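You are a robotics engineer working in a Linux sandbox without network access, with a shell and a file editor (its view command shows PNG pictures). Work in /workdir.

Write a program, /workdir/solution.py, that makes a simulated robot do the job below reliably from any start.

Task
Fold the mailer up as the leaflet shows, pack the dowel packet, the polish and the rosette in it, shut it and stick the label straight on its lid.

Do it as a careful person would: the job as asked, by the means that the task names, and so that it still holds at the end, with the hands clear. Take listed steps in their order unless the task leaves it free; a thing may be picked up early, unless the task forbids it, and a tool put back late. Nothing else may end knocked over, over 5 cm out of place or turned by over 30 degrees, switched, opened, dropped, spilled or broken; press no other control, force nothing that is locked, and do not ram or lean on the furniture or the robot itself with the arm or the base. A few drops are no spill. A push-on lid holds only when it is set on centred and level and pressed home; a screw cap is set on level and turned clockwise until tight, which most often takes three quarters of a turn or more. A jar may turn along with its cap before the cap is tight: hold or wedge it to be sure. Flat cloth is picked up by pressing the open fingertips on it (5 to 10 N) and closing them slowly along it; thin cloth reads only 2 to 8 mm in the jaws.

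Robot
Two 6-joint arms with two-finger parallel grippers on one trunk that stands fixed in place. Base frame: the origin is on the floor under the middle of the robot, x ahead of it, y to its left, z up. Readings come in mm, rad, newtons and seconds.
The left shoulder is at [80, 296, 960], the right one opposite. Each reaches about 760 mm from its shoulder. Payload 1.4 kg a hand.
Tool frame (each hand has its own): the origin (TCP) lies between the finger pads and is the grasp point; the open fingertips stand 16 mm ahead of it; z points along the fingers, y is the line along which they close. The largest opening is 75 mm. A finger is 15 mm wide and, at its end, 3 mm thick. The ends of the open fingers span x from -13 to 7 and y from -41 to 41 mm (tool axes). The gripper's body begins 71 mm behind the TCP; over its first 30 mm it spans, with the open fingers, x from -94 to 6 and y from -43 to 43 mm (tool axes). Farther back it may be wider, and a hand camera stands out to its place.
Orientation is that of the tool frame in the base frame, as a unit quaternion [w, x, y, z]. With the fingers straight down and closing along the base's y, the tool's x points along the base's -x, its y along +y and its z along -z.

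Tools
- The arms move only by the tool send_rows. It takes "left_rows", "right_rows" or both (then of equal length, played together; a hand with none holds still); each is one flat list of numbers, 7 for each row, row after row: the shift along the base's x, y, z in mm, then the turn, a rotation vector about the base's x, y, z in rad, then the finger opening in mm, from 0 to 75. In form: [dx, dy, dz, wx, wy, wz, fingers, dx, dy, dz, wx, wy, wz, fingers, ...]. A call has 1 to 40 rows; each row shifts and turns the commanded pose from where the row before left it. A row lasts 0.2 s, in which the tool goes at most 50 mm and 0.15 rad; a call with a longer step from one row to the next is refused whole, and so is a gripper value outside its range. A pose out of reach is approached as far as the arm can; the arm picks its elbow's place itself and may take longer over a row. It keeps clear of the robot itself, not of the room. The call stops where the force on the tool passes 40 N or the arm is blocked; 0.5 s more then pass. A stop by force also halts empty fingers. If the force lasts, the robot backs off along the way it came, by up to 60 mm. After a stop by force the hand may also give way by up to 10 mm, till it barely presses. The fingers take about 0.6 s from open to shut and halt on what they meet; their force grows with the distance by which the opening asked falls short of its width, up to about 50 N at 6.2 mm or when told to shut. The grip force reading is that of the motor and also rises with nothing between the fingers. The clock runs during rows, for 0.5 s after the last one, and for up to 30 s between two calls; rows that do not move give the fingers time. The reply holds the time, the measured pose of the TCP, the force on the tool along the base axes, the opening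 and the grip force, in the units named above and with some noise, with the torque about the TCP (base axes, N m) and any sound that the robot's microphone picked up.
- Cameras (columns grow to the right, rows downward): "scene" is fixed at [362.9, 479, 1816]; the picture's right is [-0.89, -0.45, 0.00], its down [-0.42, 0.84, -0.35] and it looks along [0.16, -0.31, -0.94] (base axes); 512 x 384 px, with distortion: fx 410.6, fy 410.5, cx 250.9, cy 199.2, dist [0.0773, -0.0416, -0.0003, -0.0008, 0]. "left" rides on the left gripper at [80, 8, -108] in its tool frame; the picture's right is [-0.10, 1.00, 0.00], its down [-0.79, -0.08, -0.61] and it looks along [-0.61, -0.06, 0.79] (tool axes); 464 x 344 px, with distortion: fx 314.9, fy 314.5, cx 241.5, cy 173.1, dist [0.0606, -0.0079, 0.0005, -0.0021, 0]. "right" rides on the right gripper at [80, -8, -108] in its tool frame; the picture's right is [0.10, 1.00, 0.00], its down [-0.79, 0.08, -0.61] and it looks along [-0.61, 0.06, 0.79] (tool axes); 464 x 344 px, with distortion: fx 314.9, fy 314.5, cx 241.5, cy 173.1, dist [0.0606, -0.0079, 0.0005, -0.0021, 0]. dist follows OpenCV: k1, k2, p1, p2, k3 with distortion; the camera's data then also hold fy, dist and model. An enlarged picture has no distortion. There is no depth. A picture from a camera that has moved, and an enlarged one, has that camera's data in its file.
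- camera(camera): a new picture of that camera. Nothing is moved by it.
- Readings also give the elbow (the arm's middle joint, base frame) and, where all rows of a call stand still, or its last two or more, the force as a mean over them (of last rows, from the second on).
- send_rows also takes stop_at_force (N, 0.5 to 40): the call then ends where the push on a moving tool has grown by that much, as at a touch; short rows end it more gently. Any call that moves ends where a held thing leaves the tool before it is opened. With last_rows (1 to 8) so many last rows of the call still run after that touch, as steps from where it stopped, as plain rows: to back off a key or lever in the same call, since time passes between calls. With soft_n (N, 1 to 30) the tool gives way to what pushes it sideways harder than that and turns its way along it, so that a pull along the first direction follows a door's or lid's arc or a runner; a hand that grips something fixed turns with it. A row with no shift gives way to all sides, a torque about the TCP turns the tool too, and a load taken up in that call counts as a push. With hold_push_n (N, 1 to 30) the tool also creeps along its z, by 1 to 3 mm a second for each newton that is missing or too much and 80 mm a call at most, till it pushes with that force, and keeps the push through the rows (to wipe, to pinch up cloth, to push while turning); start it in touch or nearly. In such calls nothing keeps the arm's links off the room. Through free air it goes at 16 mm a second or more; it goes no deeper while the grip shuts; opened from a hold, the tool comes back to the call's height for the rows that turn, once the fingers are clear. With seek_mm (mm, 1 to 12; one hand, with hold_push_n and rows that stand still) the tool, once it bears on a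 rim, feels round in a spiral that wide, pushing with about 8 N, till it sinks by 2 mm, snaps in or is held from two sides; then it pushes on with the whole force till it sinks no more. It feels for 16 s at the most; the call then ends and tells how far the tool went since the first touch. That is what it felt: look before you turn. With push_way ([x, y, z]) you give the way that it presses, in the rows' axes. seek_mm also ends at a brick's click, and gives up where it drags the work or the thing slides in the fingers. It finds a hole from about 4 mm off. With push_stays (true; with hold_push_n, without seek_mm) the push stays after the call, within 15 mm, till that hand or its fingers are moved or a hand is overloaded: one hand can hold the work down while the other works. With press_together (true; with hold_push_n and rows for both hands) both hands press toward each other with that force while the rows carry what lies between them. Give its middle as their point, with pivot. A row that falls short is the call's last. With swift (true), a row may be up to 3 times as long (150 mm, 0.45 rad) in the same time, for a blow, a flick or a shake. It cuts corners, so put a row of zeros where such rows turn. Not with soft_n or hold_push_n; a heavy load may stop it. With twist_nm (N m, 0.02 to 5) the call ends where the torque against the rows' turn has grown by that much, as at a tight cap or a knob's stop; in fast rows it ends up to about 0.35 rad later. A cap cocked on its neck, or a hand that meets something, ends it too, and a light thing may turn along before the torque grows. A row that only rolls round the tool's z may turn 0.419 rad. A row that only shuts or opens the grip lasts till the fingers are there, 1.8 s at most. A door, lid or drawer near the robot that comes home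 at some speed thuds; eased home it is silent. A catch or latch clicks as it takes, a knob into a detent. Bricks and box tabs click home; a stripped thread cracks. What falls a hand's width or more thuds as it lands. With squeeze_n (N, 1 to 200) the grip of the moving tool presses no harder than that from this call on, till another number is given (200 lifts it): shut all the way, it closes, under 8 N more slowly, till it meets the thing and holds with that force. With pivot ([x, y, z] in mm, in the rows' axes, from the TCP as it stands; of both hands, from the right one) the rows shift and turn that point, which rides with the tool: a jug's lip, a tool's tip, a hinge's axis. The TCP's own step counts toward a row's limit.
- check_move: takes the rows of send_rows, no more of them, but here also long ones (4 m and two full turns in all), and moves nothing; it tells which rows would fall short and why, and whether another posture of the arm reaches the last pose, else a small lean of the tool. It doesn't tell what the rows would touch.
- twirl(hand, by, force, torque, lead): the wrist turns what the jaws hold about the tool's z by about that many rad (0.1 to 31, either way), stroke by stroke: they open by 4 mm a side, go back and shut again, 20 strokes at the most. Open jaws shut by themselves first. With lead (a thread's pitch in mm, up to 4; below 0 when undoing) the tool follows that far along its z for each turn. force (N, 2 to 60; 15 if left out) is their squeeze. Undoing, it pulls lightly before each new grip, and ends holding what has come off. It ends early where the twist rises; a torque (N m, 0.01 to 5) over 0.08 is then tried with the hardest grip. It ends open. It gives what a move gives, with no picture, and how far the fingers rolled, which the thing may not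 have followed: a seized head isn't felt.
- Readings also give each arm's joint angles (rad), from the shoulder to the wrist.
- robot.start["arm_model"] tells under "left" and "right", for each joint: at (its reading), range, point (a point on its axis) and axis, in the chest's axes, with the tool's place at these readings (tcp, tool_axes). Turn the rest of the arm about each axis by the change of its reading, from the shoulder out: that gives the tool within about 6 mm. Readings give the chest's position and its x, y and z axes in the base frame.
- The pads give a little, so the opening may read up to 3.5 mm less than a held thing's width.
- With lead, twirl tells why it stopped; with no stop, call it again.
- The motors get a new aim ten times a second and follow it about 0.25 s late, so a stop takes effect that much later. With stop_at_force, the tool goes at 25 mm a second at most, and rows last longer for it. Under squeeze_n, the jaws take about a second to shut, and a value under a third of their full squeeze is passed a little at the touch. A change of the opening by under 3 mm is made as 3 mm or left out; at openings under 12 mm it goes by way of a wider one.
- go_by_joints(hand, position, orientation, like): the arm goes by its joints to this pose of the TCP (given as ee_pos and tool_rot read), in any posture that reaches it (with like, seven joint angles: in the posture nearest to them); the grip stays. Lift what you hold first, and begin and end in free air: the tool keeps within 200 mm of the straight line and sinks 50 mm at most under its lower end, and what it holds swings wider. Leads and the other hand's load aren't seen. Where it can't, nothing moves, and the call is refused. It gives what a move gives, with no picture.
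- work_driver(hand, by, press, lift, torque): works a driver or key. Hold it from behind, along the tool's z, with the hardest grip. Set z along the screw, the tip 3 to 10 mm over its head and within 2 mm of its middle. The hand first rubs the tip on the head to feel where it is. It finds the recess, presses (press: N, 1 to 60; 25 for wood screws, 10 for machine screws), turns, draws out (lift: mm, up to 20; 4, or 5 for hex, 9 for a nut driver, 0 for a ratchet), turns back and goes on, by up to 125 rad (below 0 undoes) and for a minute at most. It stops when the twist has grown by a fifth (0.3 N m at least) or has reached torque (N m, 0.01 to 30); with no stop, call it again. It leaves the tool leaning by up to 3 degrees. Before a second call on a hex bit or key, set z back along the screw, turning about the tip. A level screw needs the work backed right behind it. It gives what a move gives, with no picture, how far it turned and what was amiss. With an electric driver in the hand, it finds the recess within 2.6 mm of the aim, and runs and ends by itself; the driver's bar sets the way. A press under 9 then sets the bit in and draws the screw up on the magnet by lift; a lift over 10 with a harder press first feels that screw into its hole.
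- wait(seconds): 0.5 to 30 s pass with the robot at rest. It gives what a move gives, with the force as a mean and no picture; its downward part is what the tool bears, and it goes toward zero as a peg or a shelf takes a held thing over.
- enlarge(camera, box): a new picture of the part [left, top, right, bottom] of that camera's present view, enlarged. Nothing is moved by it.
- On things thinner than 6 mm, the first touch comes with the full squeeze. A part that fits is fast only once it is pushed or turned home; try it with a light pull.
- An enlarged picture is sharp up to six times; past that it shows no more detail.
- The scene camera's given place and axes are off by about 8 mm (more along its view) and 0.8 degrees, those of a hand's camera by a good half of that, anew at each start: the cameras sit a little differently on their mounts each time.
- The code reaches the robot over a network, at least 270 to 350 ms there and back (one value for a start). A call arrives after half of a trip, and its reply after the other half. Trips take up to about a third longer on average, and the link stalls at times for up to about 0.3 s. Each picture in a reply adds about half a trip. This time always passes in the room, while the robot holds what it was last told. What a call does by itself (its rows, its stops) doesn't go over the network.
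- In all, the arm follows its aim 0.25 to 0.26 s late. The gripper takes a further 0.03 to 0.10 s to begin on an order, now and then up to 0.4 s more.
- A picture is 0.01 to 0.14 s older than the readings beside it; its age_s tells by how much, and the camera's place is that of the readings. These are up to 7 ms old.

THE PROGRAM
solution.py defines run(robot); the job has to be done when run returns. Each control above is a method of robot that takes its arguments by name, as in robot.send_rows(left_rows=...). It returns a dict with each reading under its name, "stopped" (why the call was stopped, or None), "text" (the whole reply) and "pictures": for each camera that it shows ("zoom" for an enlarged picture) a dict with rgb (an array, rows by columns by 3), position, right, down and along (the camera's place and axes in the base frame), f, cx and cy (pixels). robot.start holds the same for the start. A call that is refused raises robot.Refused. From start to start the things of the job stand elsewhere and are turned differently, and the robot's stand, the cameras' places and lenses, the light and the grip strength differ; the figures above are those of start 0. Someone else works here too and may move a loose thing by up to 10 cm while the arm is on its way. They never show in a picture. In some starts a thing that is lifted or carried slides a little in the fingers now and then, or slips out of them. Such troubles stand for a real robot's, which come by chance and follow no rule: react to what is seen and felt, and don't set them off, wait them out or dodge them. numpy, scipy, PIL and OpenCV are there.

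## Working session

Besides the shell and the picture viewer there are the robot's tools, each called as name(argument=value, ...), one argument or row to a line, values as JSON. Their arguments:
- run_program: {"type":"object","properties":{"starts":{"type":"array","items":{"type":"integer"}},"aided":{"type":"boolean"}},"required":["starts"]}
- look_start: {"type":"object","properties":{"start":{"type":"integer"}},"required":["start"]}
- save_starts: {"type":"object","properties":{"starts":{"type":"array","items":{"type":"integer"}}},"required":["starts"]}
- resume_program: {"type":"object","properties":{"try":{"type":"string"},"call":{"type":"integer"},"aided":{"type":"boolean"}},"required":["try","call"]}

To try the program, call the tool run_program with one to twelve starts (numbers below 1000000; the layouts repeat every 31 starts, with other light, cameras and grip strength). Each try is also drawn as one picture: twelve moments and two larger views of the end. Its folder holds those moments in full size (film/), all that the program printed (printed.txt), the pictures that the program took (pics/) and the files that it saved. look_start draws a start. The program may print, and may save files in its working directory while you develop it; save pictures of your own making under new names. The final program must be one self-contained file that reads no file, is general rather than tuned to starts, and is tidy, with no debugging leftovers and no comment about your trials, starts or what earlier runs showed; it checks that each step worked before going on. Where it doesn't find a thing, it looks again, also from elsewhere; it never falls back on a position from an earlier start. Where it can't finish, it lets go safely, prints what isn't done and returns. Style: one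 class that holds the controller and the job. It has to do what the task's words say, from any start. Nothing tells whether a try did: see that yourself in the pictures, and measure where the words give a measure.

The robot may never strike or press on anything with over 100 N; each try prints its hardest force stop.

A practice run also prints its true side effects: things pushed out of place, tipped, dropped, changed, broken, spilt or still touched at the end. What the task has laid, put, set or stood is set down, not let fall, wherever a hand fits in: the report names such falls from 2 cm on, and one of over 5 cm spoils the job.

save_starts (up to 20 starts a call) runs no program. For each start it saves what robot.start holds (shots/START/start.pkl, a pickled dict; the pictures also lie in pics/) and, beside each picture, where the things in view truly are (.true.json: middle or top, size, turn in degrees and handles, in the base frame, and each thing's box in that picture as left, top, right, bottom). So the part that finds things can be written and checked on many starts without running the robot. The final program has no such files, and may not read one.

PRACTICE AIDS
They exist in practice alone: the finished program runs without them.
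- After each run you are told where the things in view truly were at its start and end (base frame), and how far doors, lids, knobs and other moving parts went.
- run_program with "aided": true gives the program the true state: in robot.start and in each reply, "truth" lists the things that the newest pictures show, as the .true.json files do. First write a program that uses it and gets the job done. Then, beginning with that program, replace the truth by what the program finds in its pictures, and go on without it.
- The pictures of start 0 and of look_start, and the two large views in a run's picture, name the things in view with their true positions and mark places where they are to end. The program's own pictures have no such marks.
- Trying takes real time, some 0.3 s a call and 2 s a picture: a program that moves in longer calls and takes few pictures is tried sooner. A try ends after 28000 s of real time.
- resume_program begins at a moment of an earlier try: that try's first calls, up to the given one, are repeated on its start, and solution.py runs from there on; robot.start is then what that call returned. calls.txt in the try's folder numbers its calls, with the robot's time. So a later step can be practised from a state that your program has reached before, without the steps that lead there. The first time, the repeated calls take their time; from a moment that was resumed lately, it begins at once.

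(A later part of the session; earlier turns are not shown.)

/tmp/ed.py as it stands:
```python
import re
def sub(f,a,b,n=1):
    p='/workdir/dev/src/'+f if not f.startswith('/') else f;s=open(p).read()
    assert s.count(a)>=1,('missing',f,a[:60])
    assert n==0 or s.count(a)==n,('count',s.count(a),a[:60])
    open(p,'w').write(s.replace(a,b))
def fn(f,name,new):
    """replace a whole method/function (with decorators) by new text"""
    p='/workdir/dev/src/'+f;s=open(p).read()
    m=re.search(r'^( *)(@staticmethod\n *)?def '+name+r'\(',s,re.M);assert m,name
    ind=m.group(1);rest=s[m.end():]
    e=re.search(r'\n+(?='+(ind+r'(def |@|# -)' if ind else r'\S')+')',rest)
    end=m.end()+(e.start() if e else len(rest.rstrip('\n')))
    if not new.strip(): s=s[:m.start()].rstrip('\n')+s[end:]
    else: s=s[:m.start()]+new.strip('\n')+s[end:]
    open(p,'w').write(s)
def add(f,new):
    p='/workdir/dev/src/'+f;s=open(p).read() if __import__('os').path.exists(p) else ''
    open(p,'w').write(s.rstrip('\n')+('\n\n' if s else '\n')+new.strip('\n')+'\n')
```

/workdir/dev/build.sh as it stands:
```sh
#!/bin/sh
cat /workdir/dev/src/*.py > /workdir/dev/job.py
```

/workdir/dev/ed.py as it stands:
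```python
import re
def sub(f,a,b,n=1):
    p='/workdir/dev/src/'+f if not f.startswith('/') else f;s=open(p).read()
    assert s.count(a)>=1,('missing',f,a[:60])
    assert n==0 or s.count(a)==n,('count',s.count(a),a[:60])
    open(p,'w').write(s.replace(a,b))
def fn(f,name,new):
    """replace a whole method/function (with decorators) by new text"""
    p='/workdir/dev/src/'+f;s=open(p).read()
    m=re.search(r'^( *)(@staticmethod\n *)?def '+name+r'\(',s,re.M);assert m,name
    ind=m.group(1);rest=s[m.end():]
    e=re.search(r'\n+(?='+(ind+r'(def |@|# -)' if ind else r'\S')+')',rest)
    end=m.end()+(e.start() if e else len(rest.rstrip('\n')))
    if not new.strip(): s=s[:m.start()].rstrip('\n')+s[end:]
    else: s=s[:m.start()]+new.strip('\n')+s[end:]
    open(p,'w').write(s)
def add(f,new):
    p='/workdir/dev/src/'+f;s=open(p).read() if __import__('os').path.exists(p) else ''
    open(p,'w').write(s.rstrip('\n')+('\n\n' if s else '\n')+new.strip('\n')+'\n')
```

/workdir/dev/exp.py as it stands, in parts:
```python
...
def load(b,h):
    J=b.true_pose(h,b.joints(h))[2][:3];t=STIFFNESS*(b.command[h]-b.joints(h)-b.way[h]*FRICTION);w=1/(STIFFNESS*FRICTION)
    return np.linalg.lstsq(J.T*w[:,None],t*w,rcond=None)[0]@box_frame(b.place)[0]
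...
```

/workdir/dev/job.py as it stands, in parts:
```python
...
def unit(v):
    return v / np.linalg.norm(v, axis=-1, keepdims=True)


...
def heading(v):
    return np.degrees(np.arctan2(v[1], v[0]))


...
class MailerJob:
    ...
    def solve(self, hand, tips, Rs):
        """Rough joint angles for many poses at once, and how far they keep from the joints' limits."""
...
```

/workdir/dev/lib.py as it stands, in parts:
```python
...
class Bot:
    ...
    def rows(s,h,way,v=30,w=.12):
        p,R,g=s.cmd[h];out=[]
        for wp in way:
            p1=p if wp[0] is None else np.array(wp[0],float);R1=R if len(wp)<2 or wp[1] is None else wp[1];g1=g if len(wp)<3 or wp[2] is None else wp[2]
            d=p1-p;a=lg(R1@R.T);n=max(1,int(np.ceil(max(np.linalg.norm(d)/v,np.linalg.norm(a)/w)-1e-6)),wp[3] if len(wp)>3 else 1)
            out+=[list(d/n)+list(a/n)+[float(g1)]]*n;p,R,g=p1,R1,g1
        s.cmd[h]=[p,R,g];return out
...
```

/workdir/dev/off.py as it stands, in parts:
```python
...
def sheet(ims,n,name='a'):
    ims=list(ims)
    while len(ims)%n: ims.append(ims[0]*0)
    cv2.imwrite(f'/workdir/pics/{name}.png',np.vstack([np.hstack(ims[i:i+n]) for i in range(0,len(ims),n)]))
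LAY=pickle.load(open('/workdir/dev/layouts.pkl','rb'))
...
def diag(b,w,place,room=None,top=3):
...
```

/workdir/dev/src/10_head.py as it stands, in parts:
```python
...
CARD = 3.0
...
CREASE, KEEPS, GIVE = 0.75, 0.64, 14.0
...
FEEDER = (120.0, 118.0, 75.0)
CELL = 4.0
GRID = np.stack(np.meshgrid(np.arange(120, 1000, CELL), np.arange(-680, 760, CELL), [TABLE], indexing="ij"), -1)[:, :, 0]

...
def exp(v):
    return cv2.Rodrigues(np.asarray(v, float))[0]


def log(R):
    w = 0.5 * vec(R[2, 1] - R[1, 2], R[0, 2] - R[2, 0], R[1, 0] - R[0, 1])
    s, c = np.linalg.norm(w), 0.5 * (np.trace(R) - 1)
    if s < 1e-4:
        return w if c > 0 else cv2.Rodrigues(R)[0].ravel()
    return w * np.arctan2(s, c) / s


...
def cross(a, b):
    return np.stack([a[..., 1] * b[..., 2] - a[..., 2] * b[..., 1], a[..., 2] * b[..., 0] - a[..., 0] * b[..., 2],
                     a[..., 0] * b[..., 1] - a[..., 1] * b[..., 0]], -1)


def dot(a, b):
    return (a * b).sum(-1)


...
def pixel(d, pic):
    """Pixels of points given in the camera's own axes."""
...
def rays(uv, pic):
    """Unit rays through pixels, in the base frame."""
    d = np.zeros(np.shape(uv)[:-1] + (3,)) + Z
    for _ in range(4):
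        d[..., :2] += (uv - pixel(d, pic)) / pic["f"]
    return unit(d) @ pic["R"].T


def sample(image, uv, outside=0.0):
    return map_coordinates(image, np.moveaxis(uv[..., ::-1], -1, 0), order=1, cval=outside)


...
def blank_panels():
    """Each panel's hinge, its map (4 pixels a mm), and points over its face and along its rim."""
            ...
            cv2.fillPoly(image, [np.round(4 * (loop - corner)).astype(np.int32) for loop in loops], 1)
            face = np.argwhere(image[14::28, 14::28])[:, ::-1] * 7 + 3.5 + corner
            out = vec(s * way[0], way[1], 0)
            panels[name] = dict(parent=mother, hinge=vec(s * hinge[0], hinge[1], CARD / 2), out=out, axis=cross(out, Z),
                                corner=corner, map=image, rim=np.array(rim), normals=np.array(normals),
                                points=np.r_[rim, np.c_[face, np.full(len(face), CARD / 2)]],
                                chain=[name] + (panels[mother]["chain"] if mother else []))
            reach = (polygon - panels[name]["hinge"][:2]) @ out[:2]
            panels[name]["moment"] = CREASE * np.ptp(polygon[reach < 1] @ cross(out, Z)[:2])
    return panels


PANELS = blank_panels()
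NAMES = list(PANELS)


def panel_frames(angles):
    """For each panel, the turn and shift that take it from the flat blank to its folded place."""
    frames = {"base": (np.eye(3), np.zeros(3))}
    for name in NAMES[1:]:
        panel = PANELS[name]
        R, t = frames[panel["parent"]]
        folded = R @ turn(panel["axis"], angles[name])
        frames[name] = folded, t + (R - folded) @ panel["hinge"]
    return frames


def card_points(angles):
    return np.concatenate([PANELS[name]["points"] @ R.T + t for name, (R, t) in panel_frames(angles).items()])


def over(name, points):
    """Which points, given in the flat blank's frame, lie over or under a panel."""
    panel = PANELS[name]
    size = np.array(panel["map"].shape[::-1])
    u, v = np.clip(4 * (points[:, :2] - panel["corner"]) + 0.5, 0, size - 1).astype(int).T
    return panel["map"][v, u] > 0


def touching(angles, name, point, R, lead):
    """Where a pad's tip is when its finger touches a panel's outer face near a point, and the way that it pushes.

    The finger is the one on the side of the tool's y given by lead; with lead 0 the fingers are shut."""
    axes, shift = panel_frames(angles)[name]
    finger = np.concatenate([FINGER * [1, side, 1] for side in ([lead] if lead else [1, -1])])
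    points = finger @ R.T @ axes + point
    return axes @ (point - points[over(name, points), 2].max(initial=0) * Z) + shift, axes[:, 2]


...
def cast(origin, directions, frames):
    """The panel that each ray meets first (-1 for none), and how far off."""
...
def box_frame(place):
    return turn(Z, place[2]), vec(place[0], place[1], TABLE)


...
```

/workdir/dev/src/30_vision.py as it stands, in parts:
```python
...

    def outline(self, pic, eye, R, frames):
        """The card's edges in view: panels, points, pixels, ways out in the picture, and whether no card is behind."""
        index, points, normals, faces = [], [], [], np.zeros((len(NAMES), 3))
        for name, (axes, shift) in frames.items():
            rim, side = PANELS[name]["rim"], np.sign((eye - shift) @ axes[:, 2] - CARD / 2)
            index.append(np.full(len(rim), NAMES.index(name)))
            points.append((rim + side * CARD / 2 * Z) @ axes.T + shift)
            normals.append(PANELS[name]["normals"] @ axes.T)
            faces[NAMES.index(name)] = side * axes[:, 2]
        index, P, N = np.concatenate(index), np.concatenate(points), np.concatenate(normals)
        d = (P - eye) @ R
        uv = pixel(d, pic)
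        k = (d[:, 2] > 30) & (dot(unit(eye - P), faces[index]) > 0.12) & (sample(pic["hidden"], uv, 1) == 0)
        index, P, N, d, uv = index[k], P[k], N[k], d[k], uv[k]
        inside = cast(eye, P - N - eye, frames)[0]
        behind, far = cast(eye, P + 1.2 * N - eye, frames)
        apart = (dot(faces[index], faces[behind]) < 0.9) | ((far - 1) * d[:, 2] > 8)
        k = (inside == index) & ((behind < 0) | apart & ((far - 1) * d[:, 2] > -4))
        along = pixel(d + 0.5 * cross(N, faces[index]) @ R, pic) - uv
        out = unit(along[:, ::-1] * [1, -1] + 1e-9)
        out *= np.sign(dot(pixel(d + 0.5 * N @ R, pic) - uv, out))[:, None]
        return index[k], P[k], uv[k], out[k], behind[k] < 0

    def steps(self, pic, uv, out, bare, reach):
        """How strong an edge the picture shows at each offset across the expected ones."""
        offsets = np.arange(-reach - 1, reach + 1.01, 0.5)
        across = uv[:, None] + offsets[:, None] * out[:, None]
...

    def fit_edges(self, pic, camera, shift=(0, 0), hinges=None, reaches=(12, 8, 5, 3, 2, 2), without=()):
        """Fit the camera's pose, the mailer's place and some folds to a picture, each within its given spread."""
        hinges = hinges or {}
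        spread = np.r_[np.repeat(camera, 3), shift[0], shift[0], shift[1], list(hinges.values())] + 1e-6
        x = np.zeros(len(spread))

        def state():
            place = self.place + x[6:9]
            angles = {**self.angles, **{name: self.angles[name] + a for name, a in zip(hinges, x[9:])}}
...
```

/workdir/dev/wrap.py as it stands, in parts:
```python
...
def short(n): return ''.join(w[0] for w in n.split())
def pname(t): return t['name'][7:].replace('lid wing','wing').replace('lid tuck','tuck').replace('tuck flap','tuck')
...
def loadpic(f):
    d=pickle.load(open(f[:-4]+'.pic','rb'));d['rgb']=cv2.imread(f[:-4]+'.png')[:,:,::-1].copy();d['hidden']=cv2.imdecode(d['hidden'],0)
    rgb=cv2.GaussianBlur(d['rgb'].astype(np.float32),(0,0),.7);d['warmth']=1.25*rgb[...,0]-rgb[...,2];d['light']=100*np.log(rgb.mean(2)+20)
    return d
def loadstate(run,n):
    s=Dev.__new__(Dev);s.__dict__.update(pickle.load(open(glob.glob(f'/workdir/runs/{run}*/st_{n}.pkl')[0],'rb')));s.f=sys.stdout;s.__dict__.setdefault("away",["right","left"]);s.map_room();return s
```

View /workdir/pics/a.png

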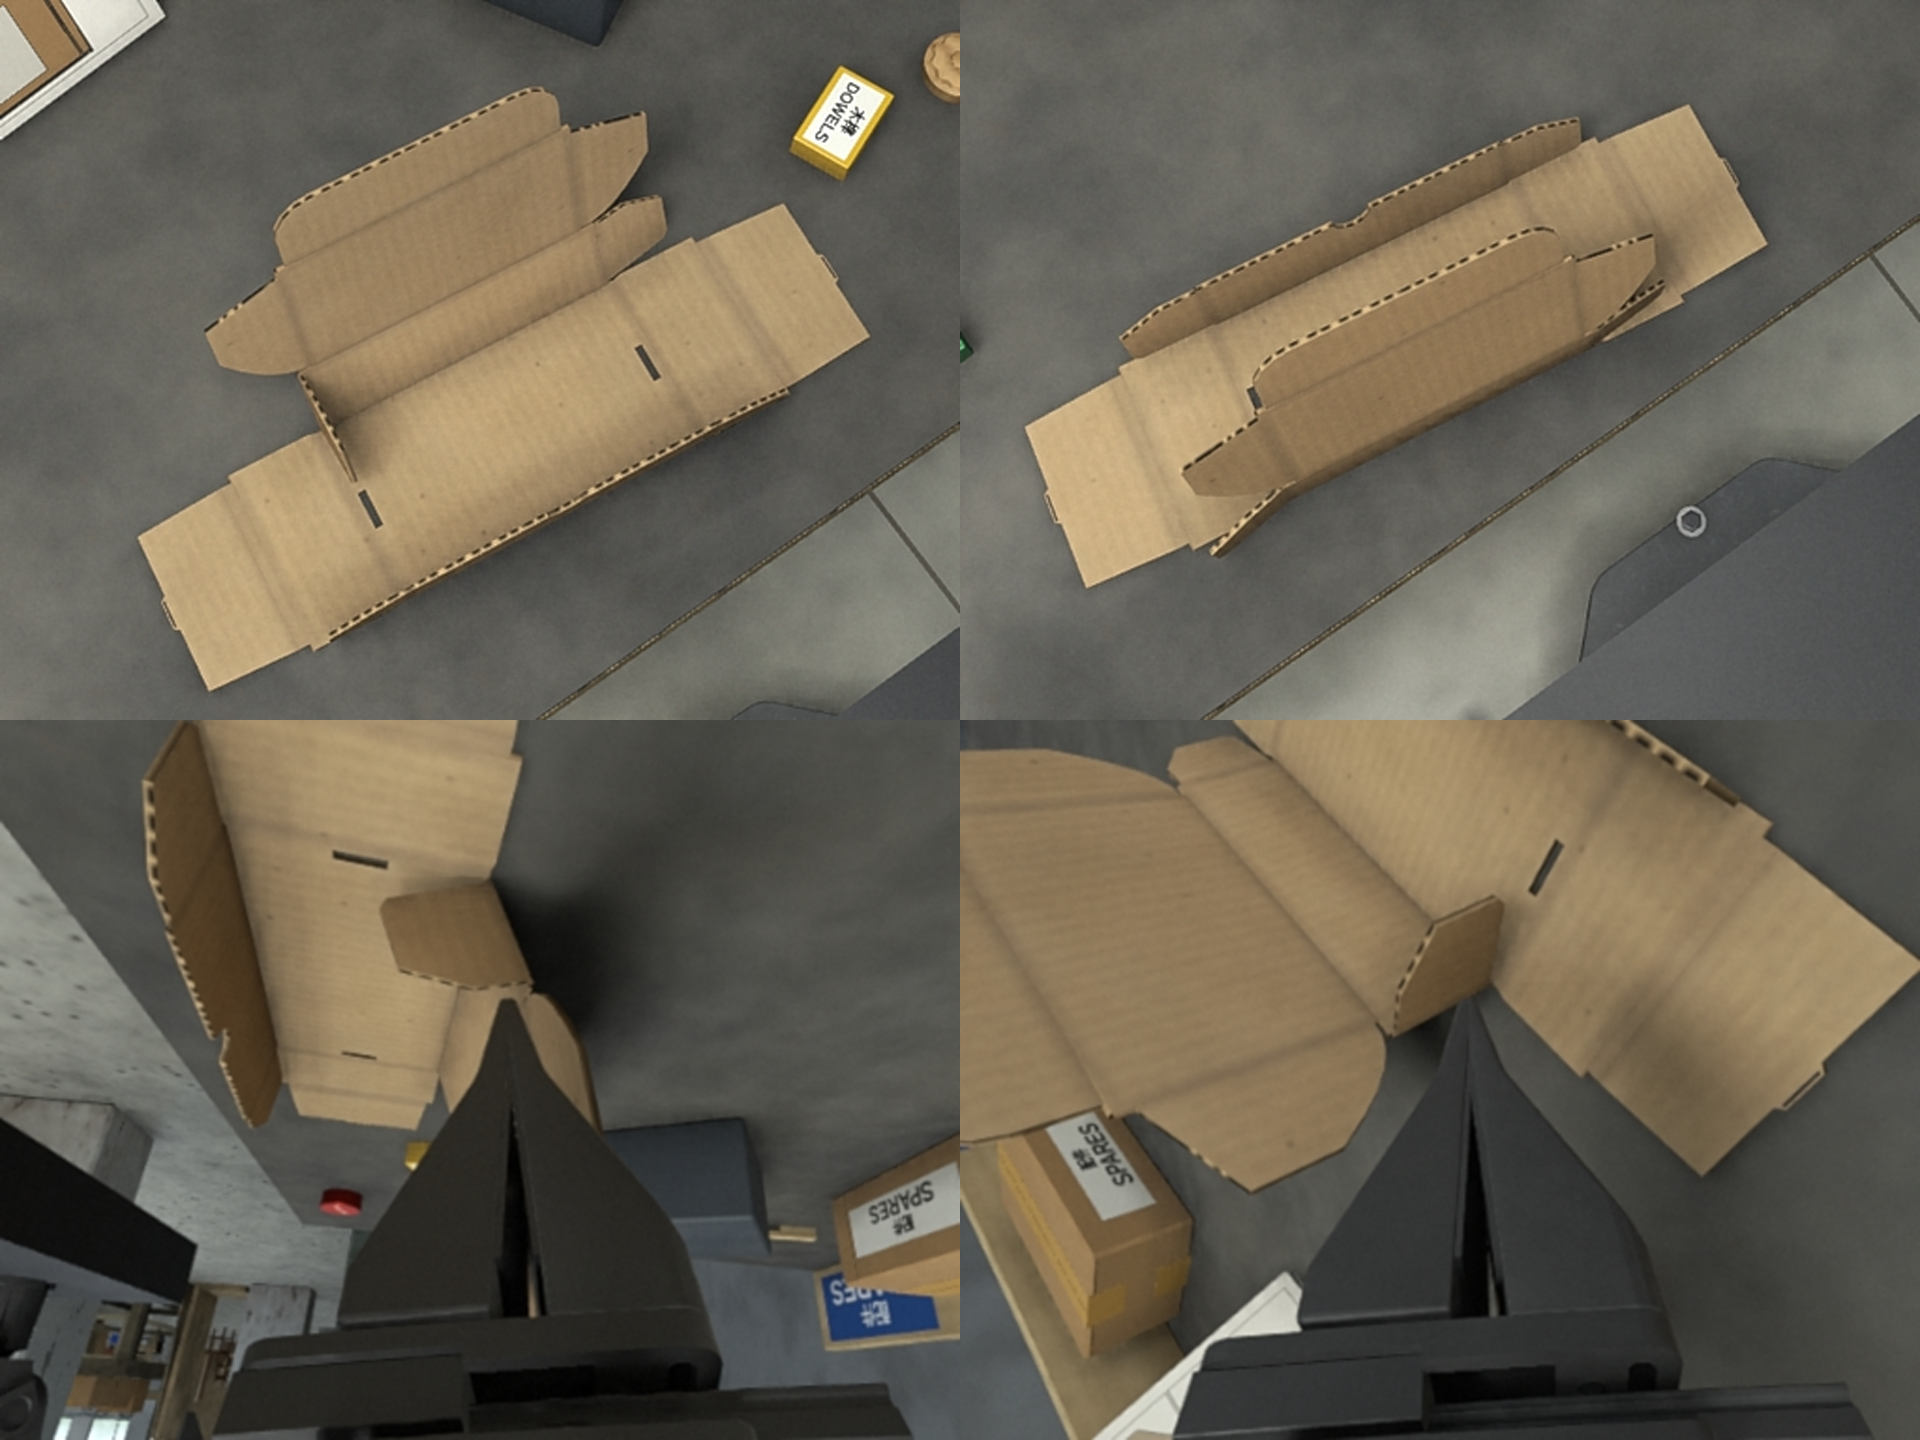

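```bash
cd /workdir/dev; python3 - <<'EOF'
from off import *
for i in range(31):
    try: s=pickle.load(open(f'/workdir/shots/{i}/start.pkl','rb'))
    except Exception as e: print(i,e);continue
    p=s['pictures']['scene'];L=LAY[i];d=vec(400,60,740)-p['position']
    print(i,np.round(p['position']),'f',round(p['f']),p['rgb'].shape[:2],'tilt',round(np.degrees(np.arccos(-unit(d)[2]))),'from az',round(heading(-d)),'| edge',round(L['edge']),'end',round(L['end']),L['place'].round())
EOF
```

```text
0 [ 363.  479. 1816.] f 411 (384, 512) tilt 21 from az 95 | edge 351 end -332 [442. 272. -89.]
1 [  26.  446. 2172.] f 523 (384, 512) tilt 21 from az 134 | edge 240 end -348 [ 379.  299. -122.]
2 [ 164.  189. 2162.] f 523 (384, 512) tilt 11 from az 151 | edge 296 end -485 [449. 173.  31.]
3 [ 226.  298. 1936.] f 357 (384, 512) tilt 14 from az 126 | edge 247 end -337 [ 510.  268. -115.]
4 [ 277.  431. 1843.] f 408 (384, 512) tilt 20 from az 108 | edge 251 end -493 [358. 164. -81.]
5 [ 165.  611. 1616.] f 394 (384, 512) tilt 34 from az 113 | edge 234 end -480 [376. 270. 148.]
6 [ 196.  856. 1658.] f 421 (384, 512) tilt 42 from az 104 | edge 346 end -379 [479. 314. -74.]
7 [ 121.  436. 2224.] f 519 (384, 512) tilt 18 from az 127 | edge 292 end -441 [378. 279. -87.]
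8 [ 240.  159. 1870.] f 426 (384, 512) tilt 9 from az 148 | edge 298 end -474 [ 457.  168. -176.]
9 [ 314.   72. 1926.] f 372 (384, 512) tilt 4 from az 172 | edge 349 end -440 [ 497.  270. -110.]
10 [ -46. 1185. 1656.] f 523 (384, 512) tilt 53 from az 112 | edge 190 end -414 [402. 280.  -7.]
11 [ 124.  382. 1880.] f 395 (384, 512) tilt 20 from az 131 | edge 185 end -557 [ 466.   89. -127.]
12 [ -15.  326. 2254.] f 486 (384, 512) tilt 18 from az 147 | edge 280 end -401 [ 434.  270. -122.]
13 [ 185.  -64. 1912.] f 359 (384, 512) tilt 12 from az -150 | edge 349 end -388 [466. 158. -70.]
14 [ 279. 1021. 1658.] f 462 (384, 512) tilt 47 from az 97 | edge 345 end -344 [ 464.  343. -102.]
15 [ 297.  522. 1826.] f 417 (384, 512) tilt 24 from az 103 | edge 299 end -399 [434. 345. 154.]
16 [ 178.  201. 1876.] f 393 (384, 512) tilt 13 from az 148 | edge 196 end -494 [ 445.  209. -136.]
17 [ 313. -641. 1631.] f 523 (384, 512) tilt 38 from az -97 | edge 399 end -686 [521. 286. -86.]
18 [ 130.  327. 2140.] f 523 (384, 512) tilt 15 from az 135 | edge 291 end -500 [450. 153. -80.]
19 [ 137.  327. 2192.] f 491 (384, 512) tilt 14 from az 135 | edge 295 end -496 [ 458.  162. -101.]
20 [ 155.  240. 1779.] f 384 (384, 512) tilt 16 from az 144 | edge 244 end -657 [ 452.   93. -108.]
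21 [ 367.  312. 1945.] f 429 (384, 512) tilt 12 from az 97 | edge 344 end -453 [497. 197. -72.]
22 [ 323.  215. 1798.] f 396 (384, 512) tilt 9 from az 116 | edge 301 end -485 [505. 170. 159.]
23 [ 178.  307. 1883.] f 374 (384, 512) tilt 16 from az 132 | edge 242 end -388 [ 414.  219. -105.]
24 [ 226.  424. 2260.] f 475 (384, 512) tilt 15 from az 116 | edge 394 end -402 [480. 202. -91.]
25 [ 179. -159. 1882.] f 326 (384, 512) tilt 15 from az -135 | edge 262 end -670 [488. 314.  68.]
26 [ 161.  284. 1801.] f 372 (384, 512) tilt 17 from az 137 | edge 294 end -490 [459. 131. -45.]
27 [ 188.  308. 1939.] f 358 (384, 512) tilt 15 from az 131 | edge 240 end -356 [386. 337. -83.]
28 [ 137.  818. 1451.] f 420 (384, 512) tilt 48 from az 109 | edge 292 end -345 [395. 268. -82.]
29 [ 204.   96. 1964.] f 375 (384, 512) tilt 9 from az 170 | edge 243 end -439 [ 415.  227. -104.]
30 [ 154.  133. 2253.] f 493 (384, 512) tilt 10 from az 163 | edge 297 end -436 [463. 231. -93.]
```

```bash
cd /workdir/dev; cp -r src /tmp/src_bak1; cat > /tmp/e1.py <<'EOF'
from ed import *
sub('10_head.py','''            panels[name]["moment"] = CREASE * np.ptp(polygon[reach < 1] @ cross(out, Z)[:2])
    return panels


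PANELS = blank_panels()
NAMES = list(PANELS)
''','''            panels[name]["moment"] = CREASE * np.ptp(polygon[reach < 1] @ cross(out, Z)[:2])
    return panels


def over(name, points):
    """Which points, given in the flat blank's frame, lie over or under a panel."""
    panel = PANELS[name]
    size = np.array(panel["map"].shape[::-1])
    u, v = np.clip(4 * (points[:, :2] - panel["corner"]) + 0.5, 0, size - 1).astype(int).T
    return panel["map"][v, u] > 0


PANELS = blank_panels()
NAMES = list(PANELS)
# All points along the panels' rims: their panels, their ways out, and which lie on a cut, not on a crease.
RIM, OUTWARD = (np.concatenate([PANELS[name][key] for name in NAMES]) for key in ("rim", "normals"))
OWNER = np.repeat(np.arange(len(NAMES)), [len(PANELS[name]["rim"]) for name in NAMES])
CUT = ~np.any([over(name, RIM + 0.7 * OUTWARD) for name in NAMES], 0)
# For each crease, the panels that it carries.
RIDES = {name: np.array([name in PANELS[other]["chain"] for other in NAMES]) for name in NAMES}
''')
s=open('src/10_head.py').read()
i=s.rindex('def over(name');j=s.index('def touching')
open('src/10_head.py','w').write(s[:i]+s[j:])
fn('30_vision.py','outline','''
    def outline(self, pic, eye, R, frames):
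        """The card's edges in view: panels, points, pixels, ways along and out in the picture, and their kinds."""
        axes, shifts = (np.array(part)[OWNER] for part in zip(*frames.values()))
        P, N = np.einsum("nij,nj->ni", axes, RIM) + shifts, np.einsum("nij,nj->ni", axes, OUTWARD)
        sight = unit(eye - P)
        face = axes[..., 2] * np.sign(dot(sight, axes[..., 2]))[:, None]
        depth, cut_face = (P - eye) @ R[:, 2], CUT * np.maximum(dot(sight, N), 0)
        fluted = (np.abs(OUTWARD[:, 1]) > 0.75) & (CARD * cut_face * pic["f"] > 1.5 * depth)
        P = P + CARD / 2 * face * np.where(fluted, 0, np.where(cut_face > self.CF, -1, 1))[:, None]
        uv = pixel((P - eye) @ R, pic)
        k = np.flatnonzero((depth > 30) & (sample(pic["hidden"], uv, 1) == 0) & (CUT | (dot(sight, face) > 0.12)))
        first, far = cast(eye, P[k] - 0.5 * N[k] - eye, frames)
        k = k[(first == OWNER[k]) | ((far - 1) * depth[k] > -2)]
        d, uv, face, N = (P[k] - eye) @ R, uv[k], face[k], N[k]
        along = pixel(d + cross(N, face) @ R, pic) - uv
        out = unit(along[:, ::-1] * [1, -1] + 1e-9)
        beyond = np.where((dot(sight[k], face) > 0.2)[:, None], N, -face)
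        out *= np.sign(dot(pixel(d + beyond @ R, pic) - uv, out))[:, None]
        behind, far = cast(eye, rays(uv + out * 1.3 * pic["f"] / d[:, 2:], {**pic, "R": R}), frames)
        gap = far - np.linalg.norm(d, axis=1)
        slant = np.abs(dot(face, np.array([axes[:, 2] for axes, _ in frames.values()])[behind]))
        kind = np.where(fluted[k], FLUTES, np.where(behind < 0, BARE, SHADE))
        seen = (kind != SHADE) | (behind != OWNER[k]) & (gap > -4) & ((slant < 0.9) | CUT[k] & (gap > 8))
        return dict(panel=OWNER[k][seen], point=P[k][seen], uv=uv[seen], along=along[seen], out=out[seen], kind=kind[seen])
''')
fn('30_vision.py','steps','''
    @staticmethod
    def evidence(pic, edges, reach):
        """How clearly the picture shows each edge at offsets across its expected place; 1 is just enough."""
        offsets = np.arange(-reach - 1, reach + 1.01, 0.5)
        across = edges["uv"][:, None] + offsets[:, None] * edges["out"][:, None]
        bare, shade, flutes = (edges["kind"] == kind for kind in (BARE, SHADE, FLUTES))
        found = np.zeros((len(across), len(offsets) - 4))
        warmth, light = sample(pic["warmth"], across[bare], np.nan), sample(pic["light"], across[shade], np.nan)
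        found[bare], found[shade] = (warmth[:, :-4] - warmth[:, 4:]) / 10, np.abs(light[:, :-4] - light[:, 4:]) / 6
        along = np.arange(-4.5, 4.6, 1.5)[:, None, None, None] * edges["along"][flutes, None]
        light = sample(pic["light"], across[flutes] + along, np.nan)
        ripple = np.nan_to_num(np.sqrt(np.mean(np.diff(light, 2, axis=0) ** 2, 0)))
        found[flutes] = uniform_filter1d(ripple, 5, axis=1)[:, 2:-2] / 6
        return offsets[2:-2], np.nan_to_num(found) * (sample(pic["hidden"], across[:, 2:-2], 1) == 0)
''')
fn('30_vision.py','fit_edges','''
    def fit_edges(self, pics, shift=(0, 0), hinges=None, reaches=(12, 8, 5, 3, 2, 2)):
        """Fit the mailer's place, some folds and the cameras' poses to pictures, each within its spread."""
        hinges = hinges or {}
        n = 3 + len(hinges)
        spread = np.r_[shift[0], shift[0], shift[1], list(hinges.values()),
                       np.repeat([pic["doubt"] for pic in pics], 3)] + 1e-6
        x = np.zeros(len(spread))

        def state():
            place = self.place + x[:3]
            M, origin = box_frame(place)
            return place, {**self.angles, **{name: self.angles[name] + a for name, a in zip(hinges, x[3:])}}, [
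                ((pic["at"] + pic["R"] @ own[:3] - origin) @ M, M.T @ pic["R"] @ exp(own[3:]))
                for pic, own in zip(pics, x[n:].reshape(-1, 6))]

        for reach in reaches:
            (place, angles, cameras), rows = state(), []
            frames = panel_frames(angles)
            for i, (pic, (eye, R)) in enumerate(zip(pics, cameras)):
                edges = self.outline(pic, eye, R, frames)
                offsets, clear = self.evidence(pic, edges, reach)
                j = np.argmax(np.minimum(clear, 3 + clear / 4) * np.exp(-0.5 * (offsets / reach) ** 2), 1)
                j = j.clip(1, len(offsets) - 2)
                a, b, c = (clear[np.arange(len(j)), j + step] for step in (-1, 0, 1))
                offset = offsets[j] + 0.5 * np.clip(0.5 * (a - c) / np.minimum(a - 2 * b + c, -1e-3), -1, 1)
                P, d = edges["point"], (edges["point"] - eye) @ R
                moves = [*(box_frame(place)[0][:2] @ R), np.radians(cross(Z, P)) @ R]
                for name in hinges:
                    axes, t = frames[name]
                    swing = cross(axes @ PANELS[name]["axis"], P - axes @ PANELS[name]["hinge"] - t)
                    moves.append(np.radians(swing) @ R * RIDES[name][edges["panel"], None])
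                moves += [-axis for axis in (X, Y, Z)] + [-cross(axis, d) for axis in (X, Y, Z)]
                J = np.zeros((len(P), len(x)))
                J[:, np.r_[:n, n + 6 * i:n + 6 * i + 6]] = np.stack(
                    [dot(pixel(d + 1e-5 * move, pic) - edges["uv"], edges["out"]) / 1e-5 for move in moves], 1)
                weight = (b > 1) * np.where(edges["kind"] == SHADE, 0.08, 0.25)
                rows.append((J, offset, weight, np.maximum(1.2, 0.8 * pic["f"] / d[:, 2]), edges["panel"], edges["kind"], 0 * j + i))
            J, offset, weight, leeway, panel, kind, source = (np.concatenate(part) for part in zip(*rows))
            change = np.zeros(len(x))
            for _ in range(6):
                w = weight / (1 + ((offset - J @ change) / max(0.5, reach / 5)) ** 2) / max(0.5, reach / 3) ** 2
                H = J.T @ (J * w[:, None])
                change = np.linalg.solve(H + np.diag(spread ** -2), J.T @ (w * offset) - x * spread ** -2)
            x += change
        place, angles, cameras = state()
        return dict(place=place, angles=angles, cameras=cameras, H=H, panel=panel, source=source, kind=kind,e=offset - J @ change,
                    spread=dict(zip(hinges, np.sqrt(np.diag(np.linalg.inv(H + np.diag(spread ** -2))))[3:])),
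                    hit=(weight > 0) & (np.abs(offset - J @ change) < leeway))
''')
sub('10_head.py','CELL = 4.0\n','''# How an edge shows: against what is not card, against other card, or by the dashes of its cut flutes.
BARE, SHADE, FLUTES = range(3)
CELL = 4.0
''')
EOF
PYTHONPATH=. python3 /tmp/e1.py; sh build.sh
cat > vis2.py <<'EOF'
from off import *
def draw(b,pic,fit,i=0,scale=2):
    eye,R=fit['cameras'][i];e=b.outline(pic,eye,R,panel_frames(fit['angles']));o,c=b.evidence(pic,e,2)
    im=cv2.resize(pic['rgb'][:,:,::-1],None,fx=scale,fy=scale,interpolation=cv2.INTER_CUBIC)
    for uv,k,cc in zip(e['uv'],e['kind'],c.max(1)):
        col=[(0,255,0),(255,255,0),(255,0,255)][k] if cc>1 else (0,0,255)
        cv2.circle(im,tuple(int(round(v*16)) for v in (uv+.5)*scale-.5),20,col,-1,cv2.LINE_AA,4)
    return cv2.resize(im,(960,720),interpolation=cv2.INTER_AREA)
def getpic(run,n):
    f=glob.glob(f'/workdir/runs/{run}*/p{n:04d}?.pic')[0];p=loadpic(f);p['doubt']=(2.5,.008) if p['hand'] else (.1,1e-4);return p
def tr(p): return {pname(t):t['now'] for t in p['truth'].values() if 'now' in t}
def showfit(b,fit,pics):
    T={};[T.update(tr(p)) for p in pics]
    print('place',fit['place'].round(1),'hit',fit['hit'].mean().round(2),len(fit['hit']),'kinds',[(int((fit['kind']==k).sum()),round(fit['hit'][fit['kind']==k].mean(),2) if (fit['kind']==k).any() else 0) for k in range(3)])
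    print('   ',' '.join(f"{short(n)}={fit['angles'][n]:.1f}±{s:.1f}({T.get(n,'?')})" for n,s in fit['spread'].items()))
    M,o=box_frame(fit['place'])
    for p,(eye,R) in zip(pics,fit['cameras']):
        if p['hand']:
            tip=p['poses'][p['hand']][0];loc=(tip-p['at'])@p['R'];print('    tip err',(eye+R@loc-(tip-o)@M).round(1),'rot',np.degrees(log(M@R@p['R'].T)).round(2))
EOF
cat > /tmp/v1.py <<'EOF'
import sys; sys.path.insert(0,'/workdir/dev')
from vis2 import *
b=loadstate('051',504)
b.angles.update({'left back ear':91,'right back ear':-13,'lid':11,'back wall':67})
pics=[getpic('051',n) for n in (540,548,550,542)]
H=dict.fromkeys(['front wall','back wall','lid','tuck','left back ear','right back ear','left front ear','right front ear'],4)
for b.CF in (0,2):
  for ps in ([pics[0]],pics):
    t=time.time();fit=b.fit_edges(ps,(3,1),H);print(b.CF,time.time()-t);showfit(b,fit,ps)
b.CF=0;fit=b.fit_edges(pics,(3,1),H)
sheet([draw(b,p,fit,i) for i,p in enumerate(pics)],2)
EOF
python3 /tmp/v1.py
```

```text
0 0.053579092025756836
place [381.8  63.9 -96.4] hit 0.85 469 kinds [(216, np.float64(0.93)), (115, np.float64(0.57)), (138, np.float64(0.96))]
    fw=82.8±0.3(?) bw=68.3±0.5(?) l=11.5±0.9(?) t=2.2±0.8(?) lbe=93.5±0.8(?) rbe=-12.3±0.9(?) lfe=-0.5±0.9(-0.8) rfe=-1.1±0.9(?)
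0 0.1664266586303711
place [381.7  63.9 -96.3] hit 0.83 1337 kinds [(699, np.float64(0.9)), (406, np.float64(0.66)), (232, np.float64(0.93))]
    fw=82.9±0.2(82.9) bw=68.3±0.4(66.9) l=11.3±0.6(11.3) t=2.5±0.7(1.3) lbe=95.0±0.6(91.5) rbe=-12.2±0.5(?) lfe=-0.2±0.3(-0.8) rfe=-0.6±0.8(?)
    tip err [-1.3  0.7 -0.6] rot [-0.01 -0.15 -0.16]
    tip err [-1.8  2.  -0.5] rot [0.14 0.15 0.07]
    tip err [-2.3 -1.  -0.4] rot [-0.05 -0.17 -0.08]
2 0.058722496032714844
place [381.6  63.9 -96.4] hit 0.85 469 kinds [(216, np.float64(0.9)), (115, np.float64(0.6)), (138, np.float64(0.96))]
    fw=83.0±0.3(?) bw=68.0±0.5(?) l=11.8±0.9(?) t=2.3±0.9(?) lbe=93.9±0.8(?) rbe=-12.9±1.0(?) lfe=-0.4±0.9(-0.8) rfe=-1.0±0.9(?)
2 0.16997528076171875
place [381.5  64.  -96.4] hit 0.81 1368 kinds [(737, np.float64(0.85)), (399, np.float64(0.65)), (232, np.float64(0.94))]
    fw=83.2±0.2(82.9) bw=67.9±0.4(66.9) l=11.6±0.6(11.3) t=2.8±0.7(1.3) lbe=95.0±0.6(91.5) rbe=-12.4±0.5(?) lfe=-0.2±0.3(-0.8) rfe=-0.9±0.7(?)
    tip err [-0.8  0.6 -1. ] rot [ 0.1  -0.37 -0.18]
    tip err [-1.7  0.7  0.3] rot [ 0.15 -0.33  0.07]
    tip err [-1.7 -0.9 -0.4] rot [ 0.03 -0.06 -0.08]
```

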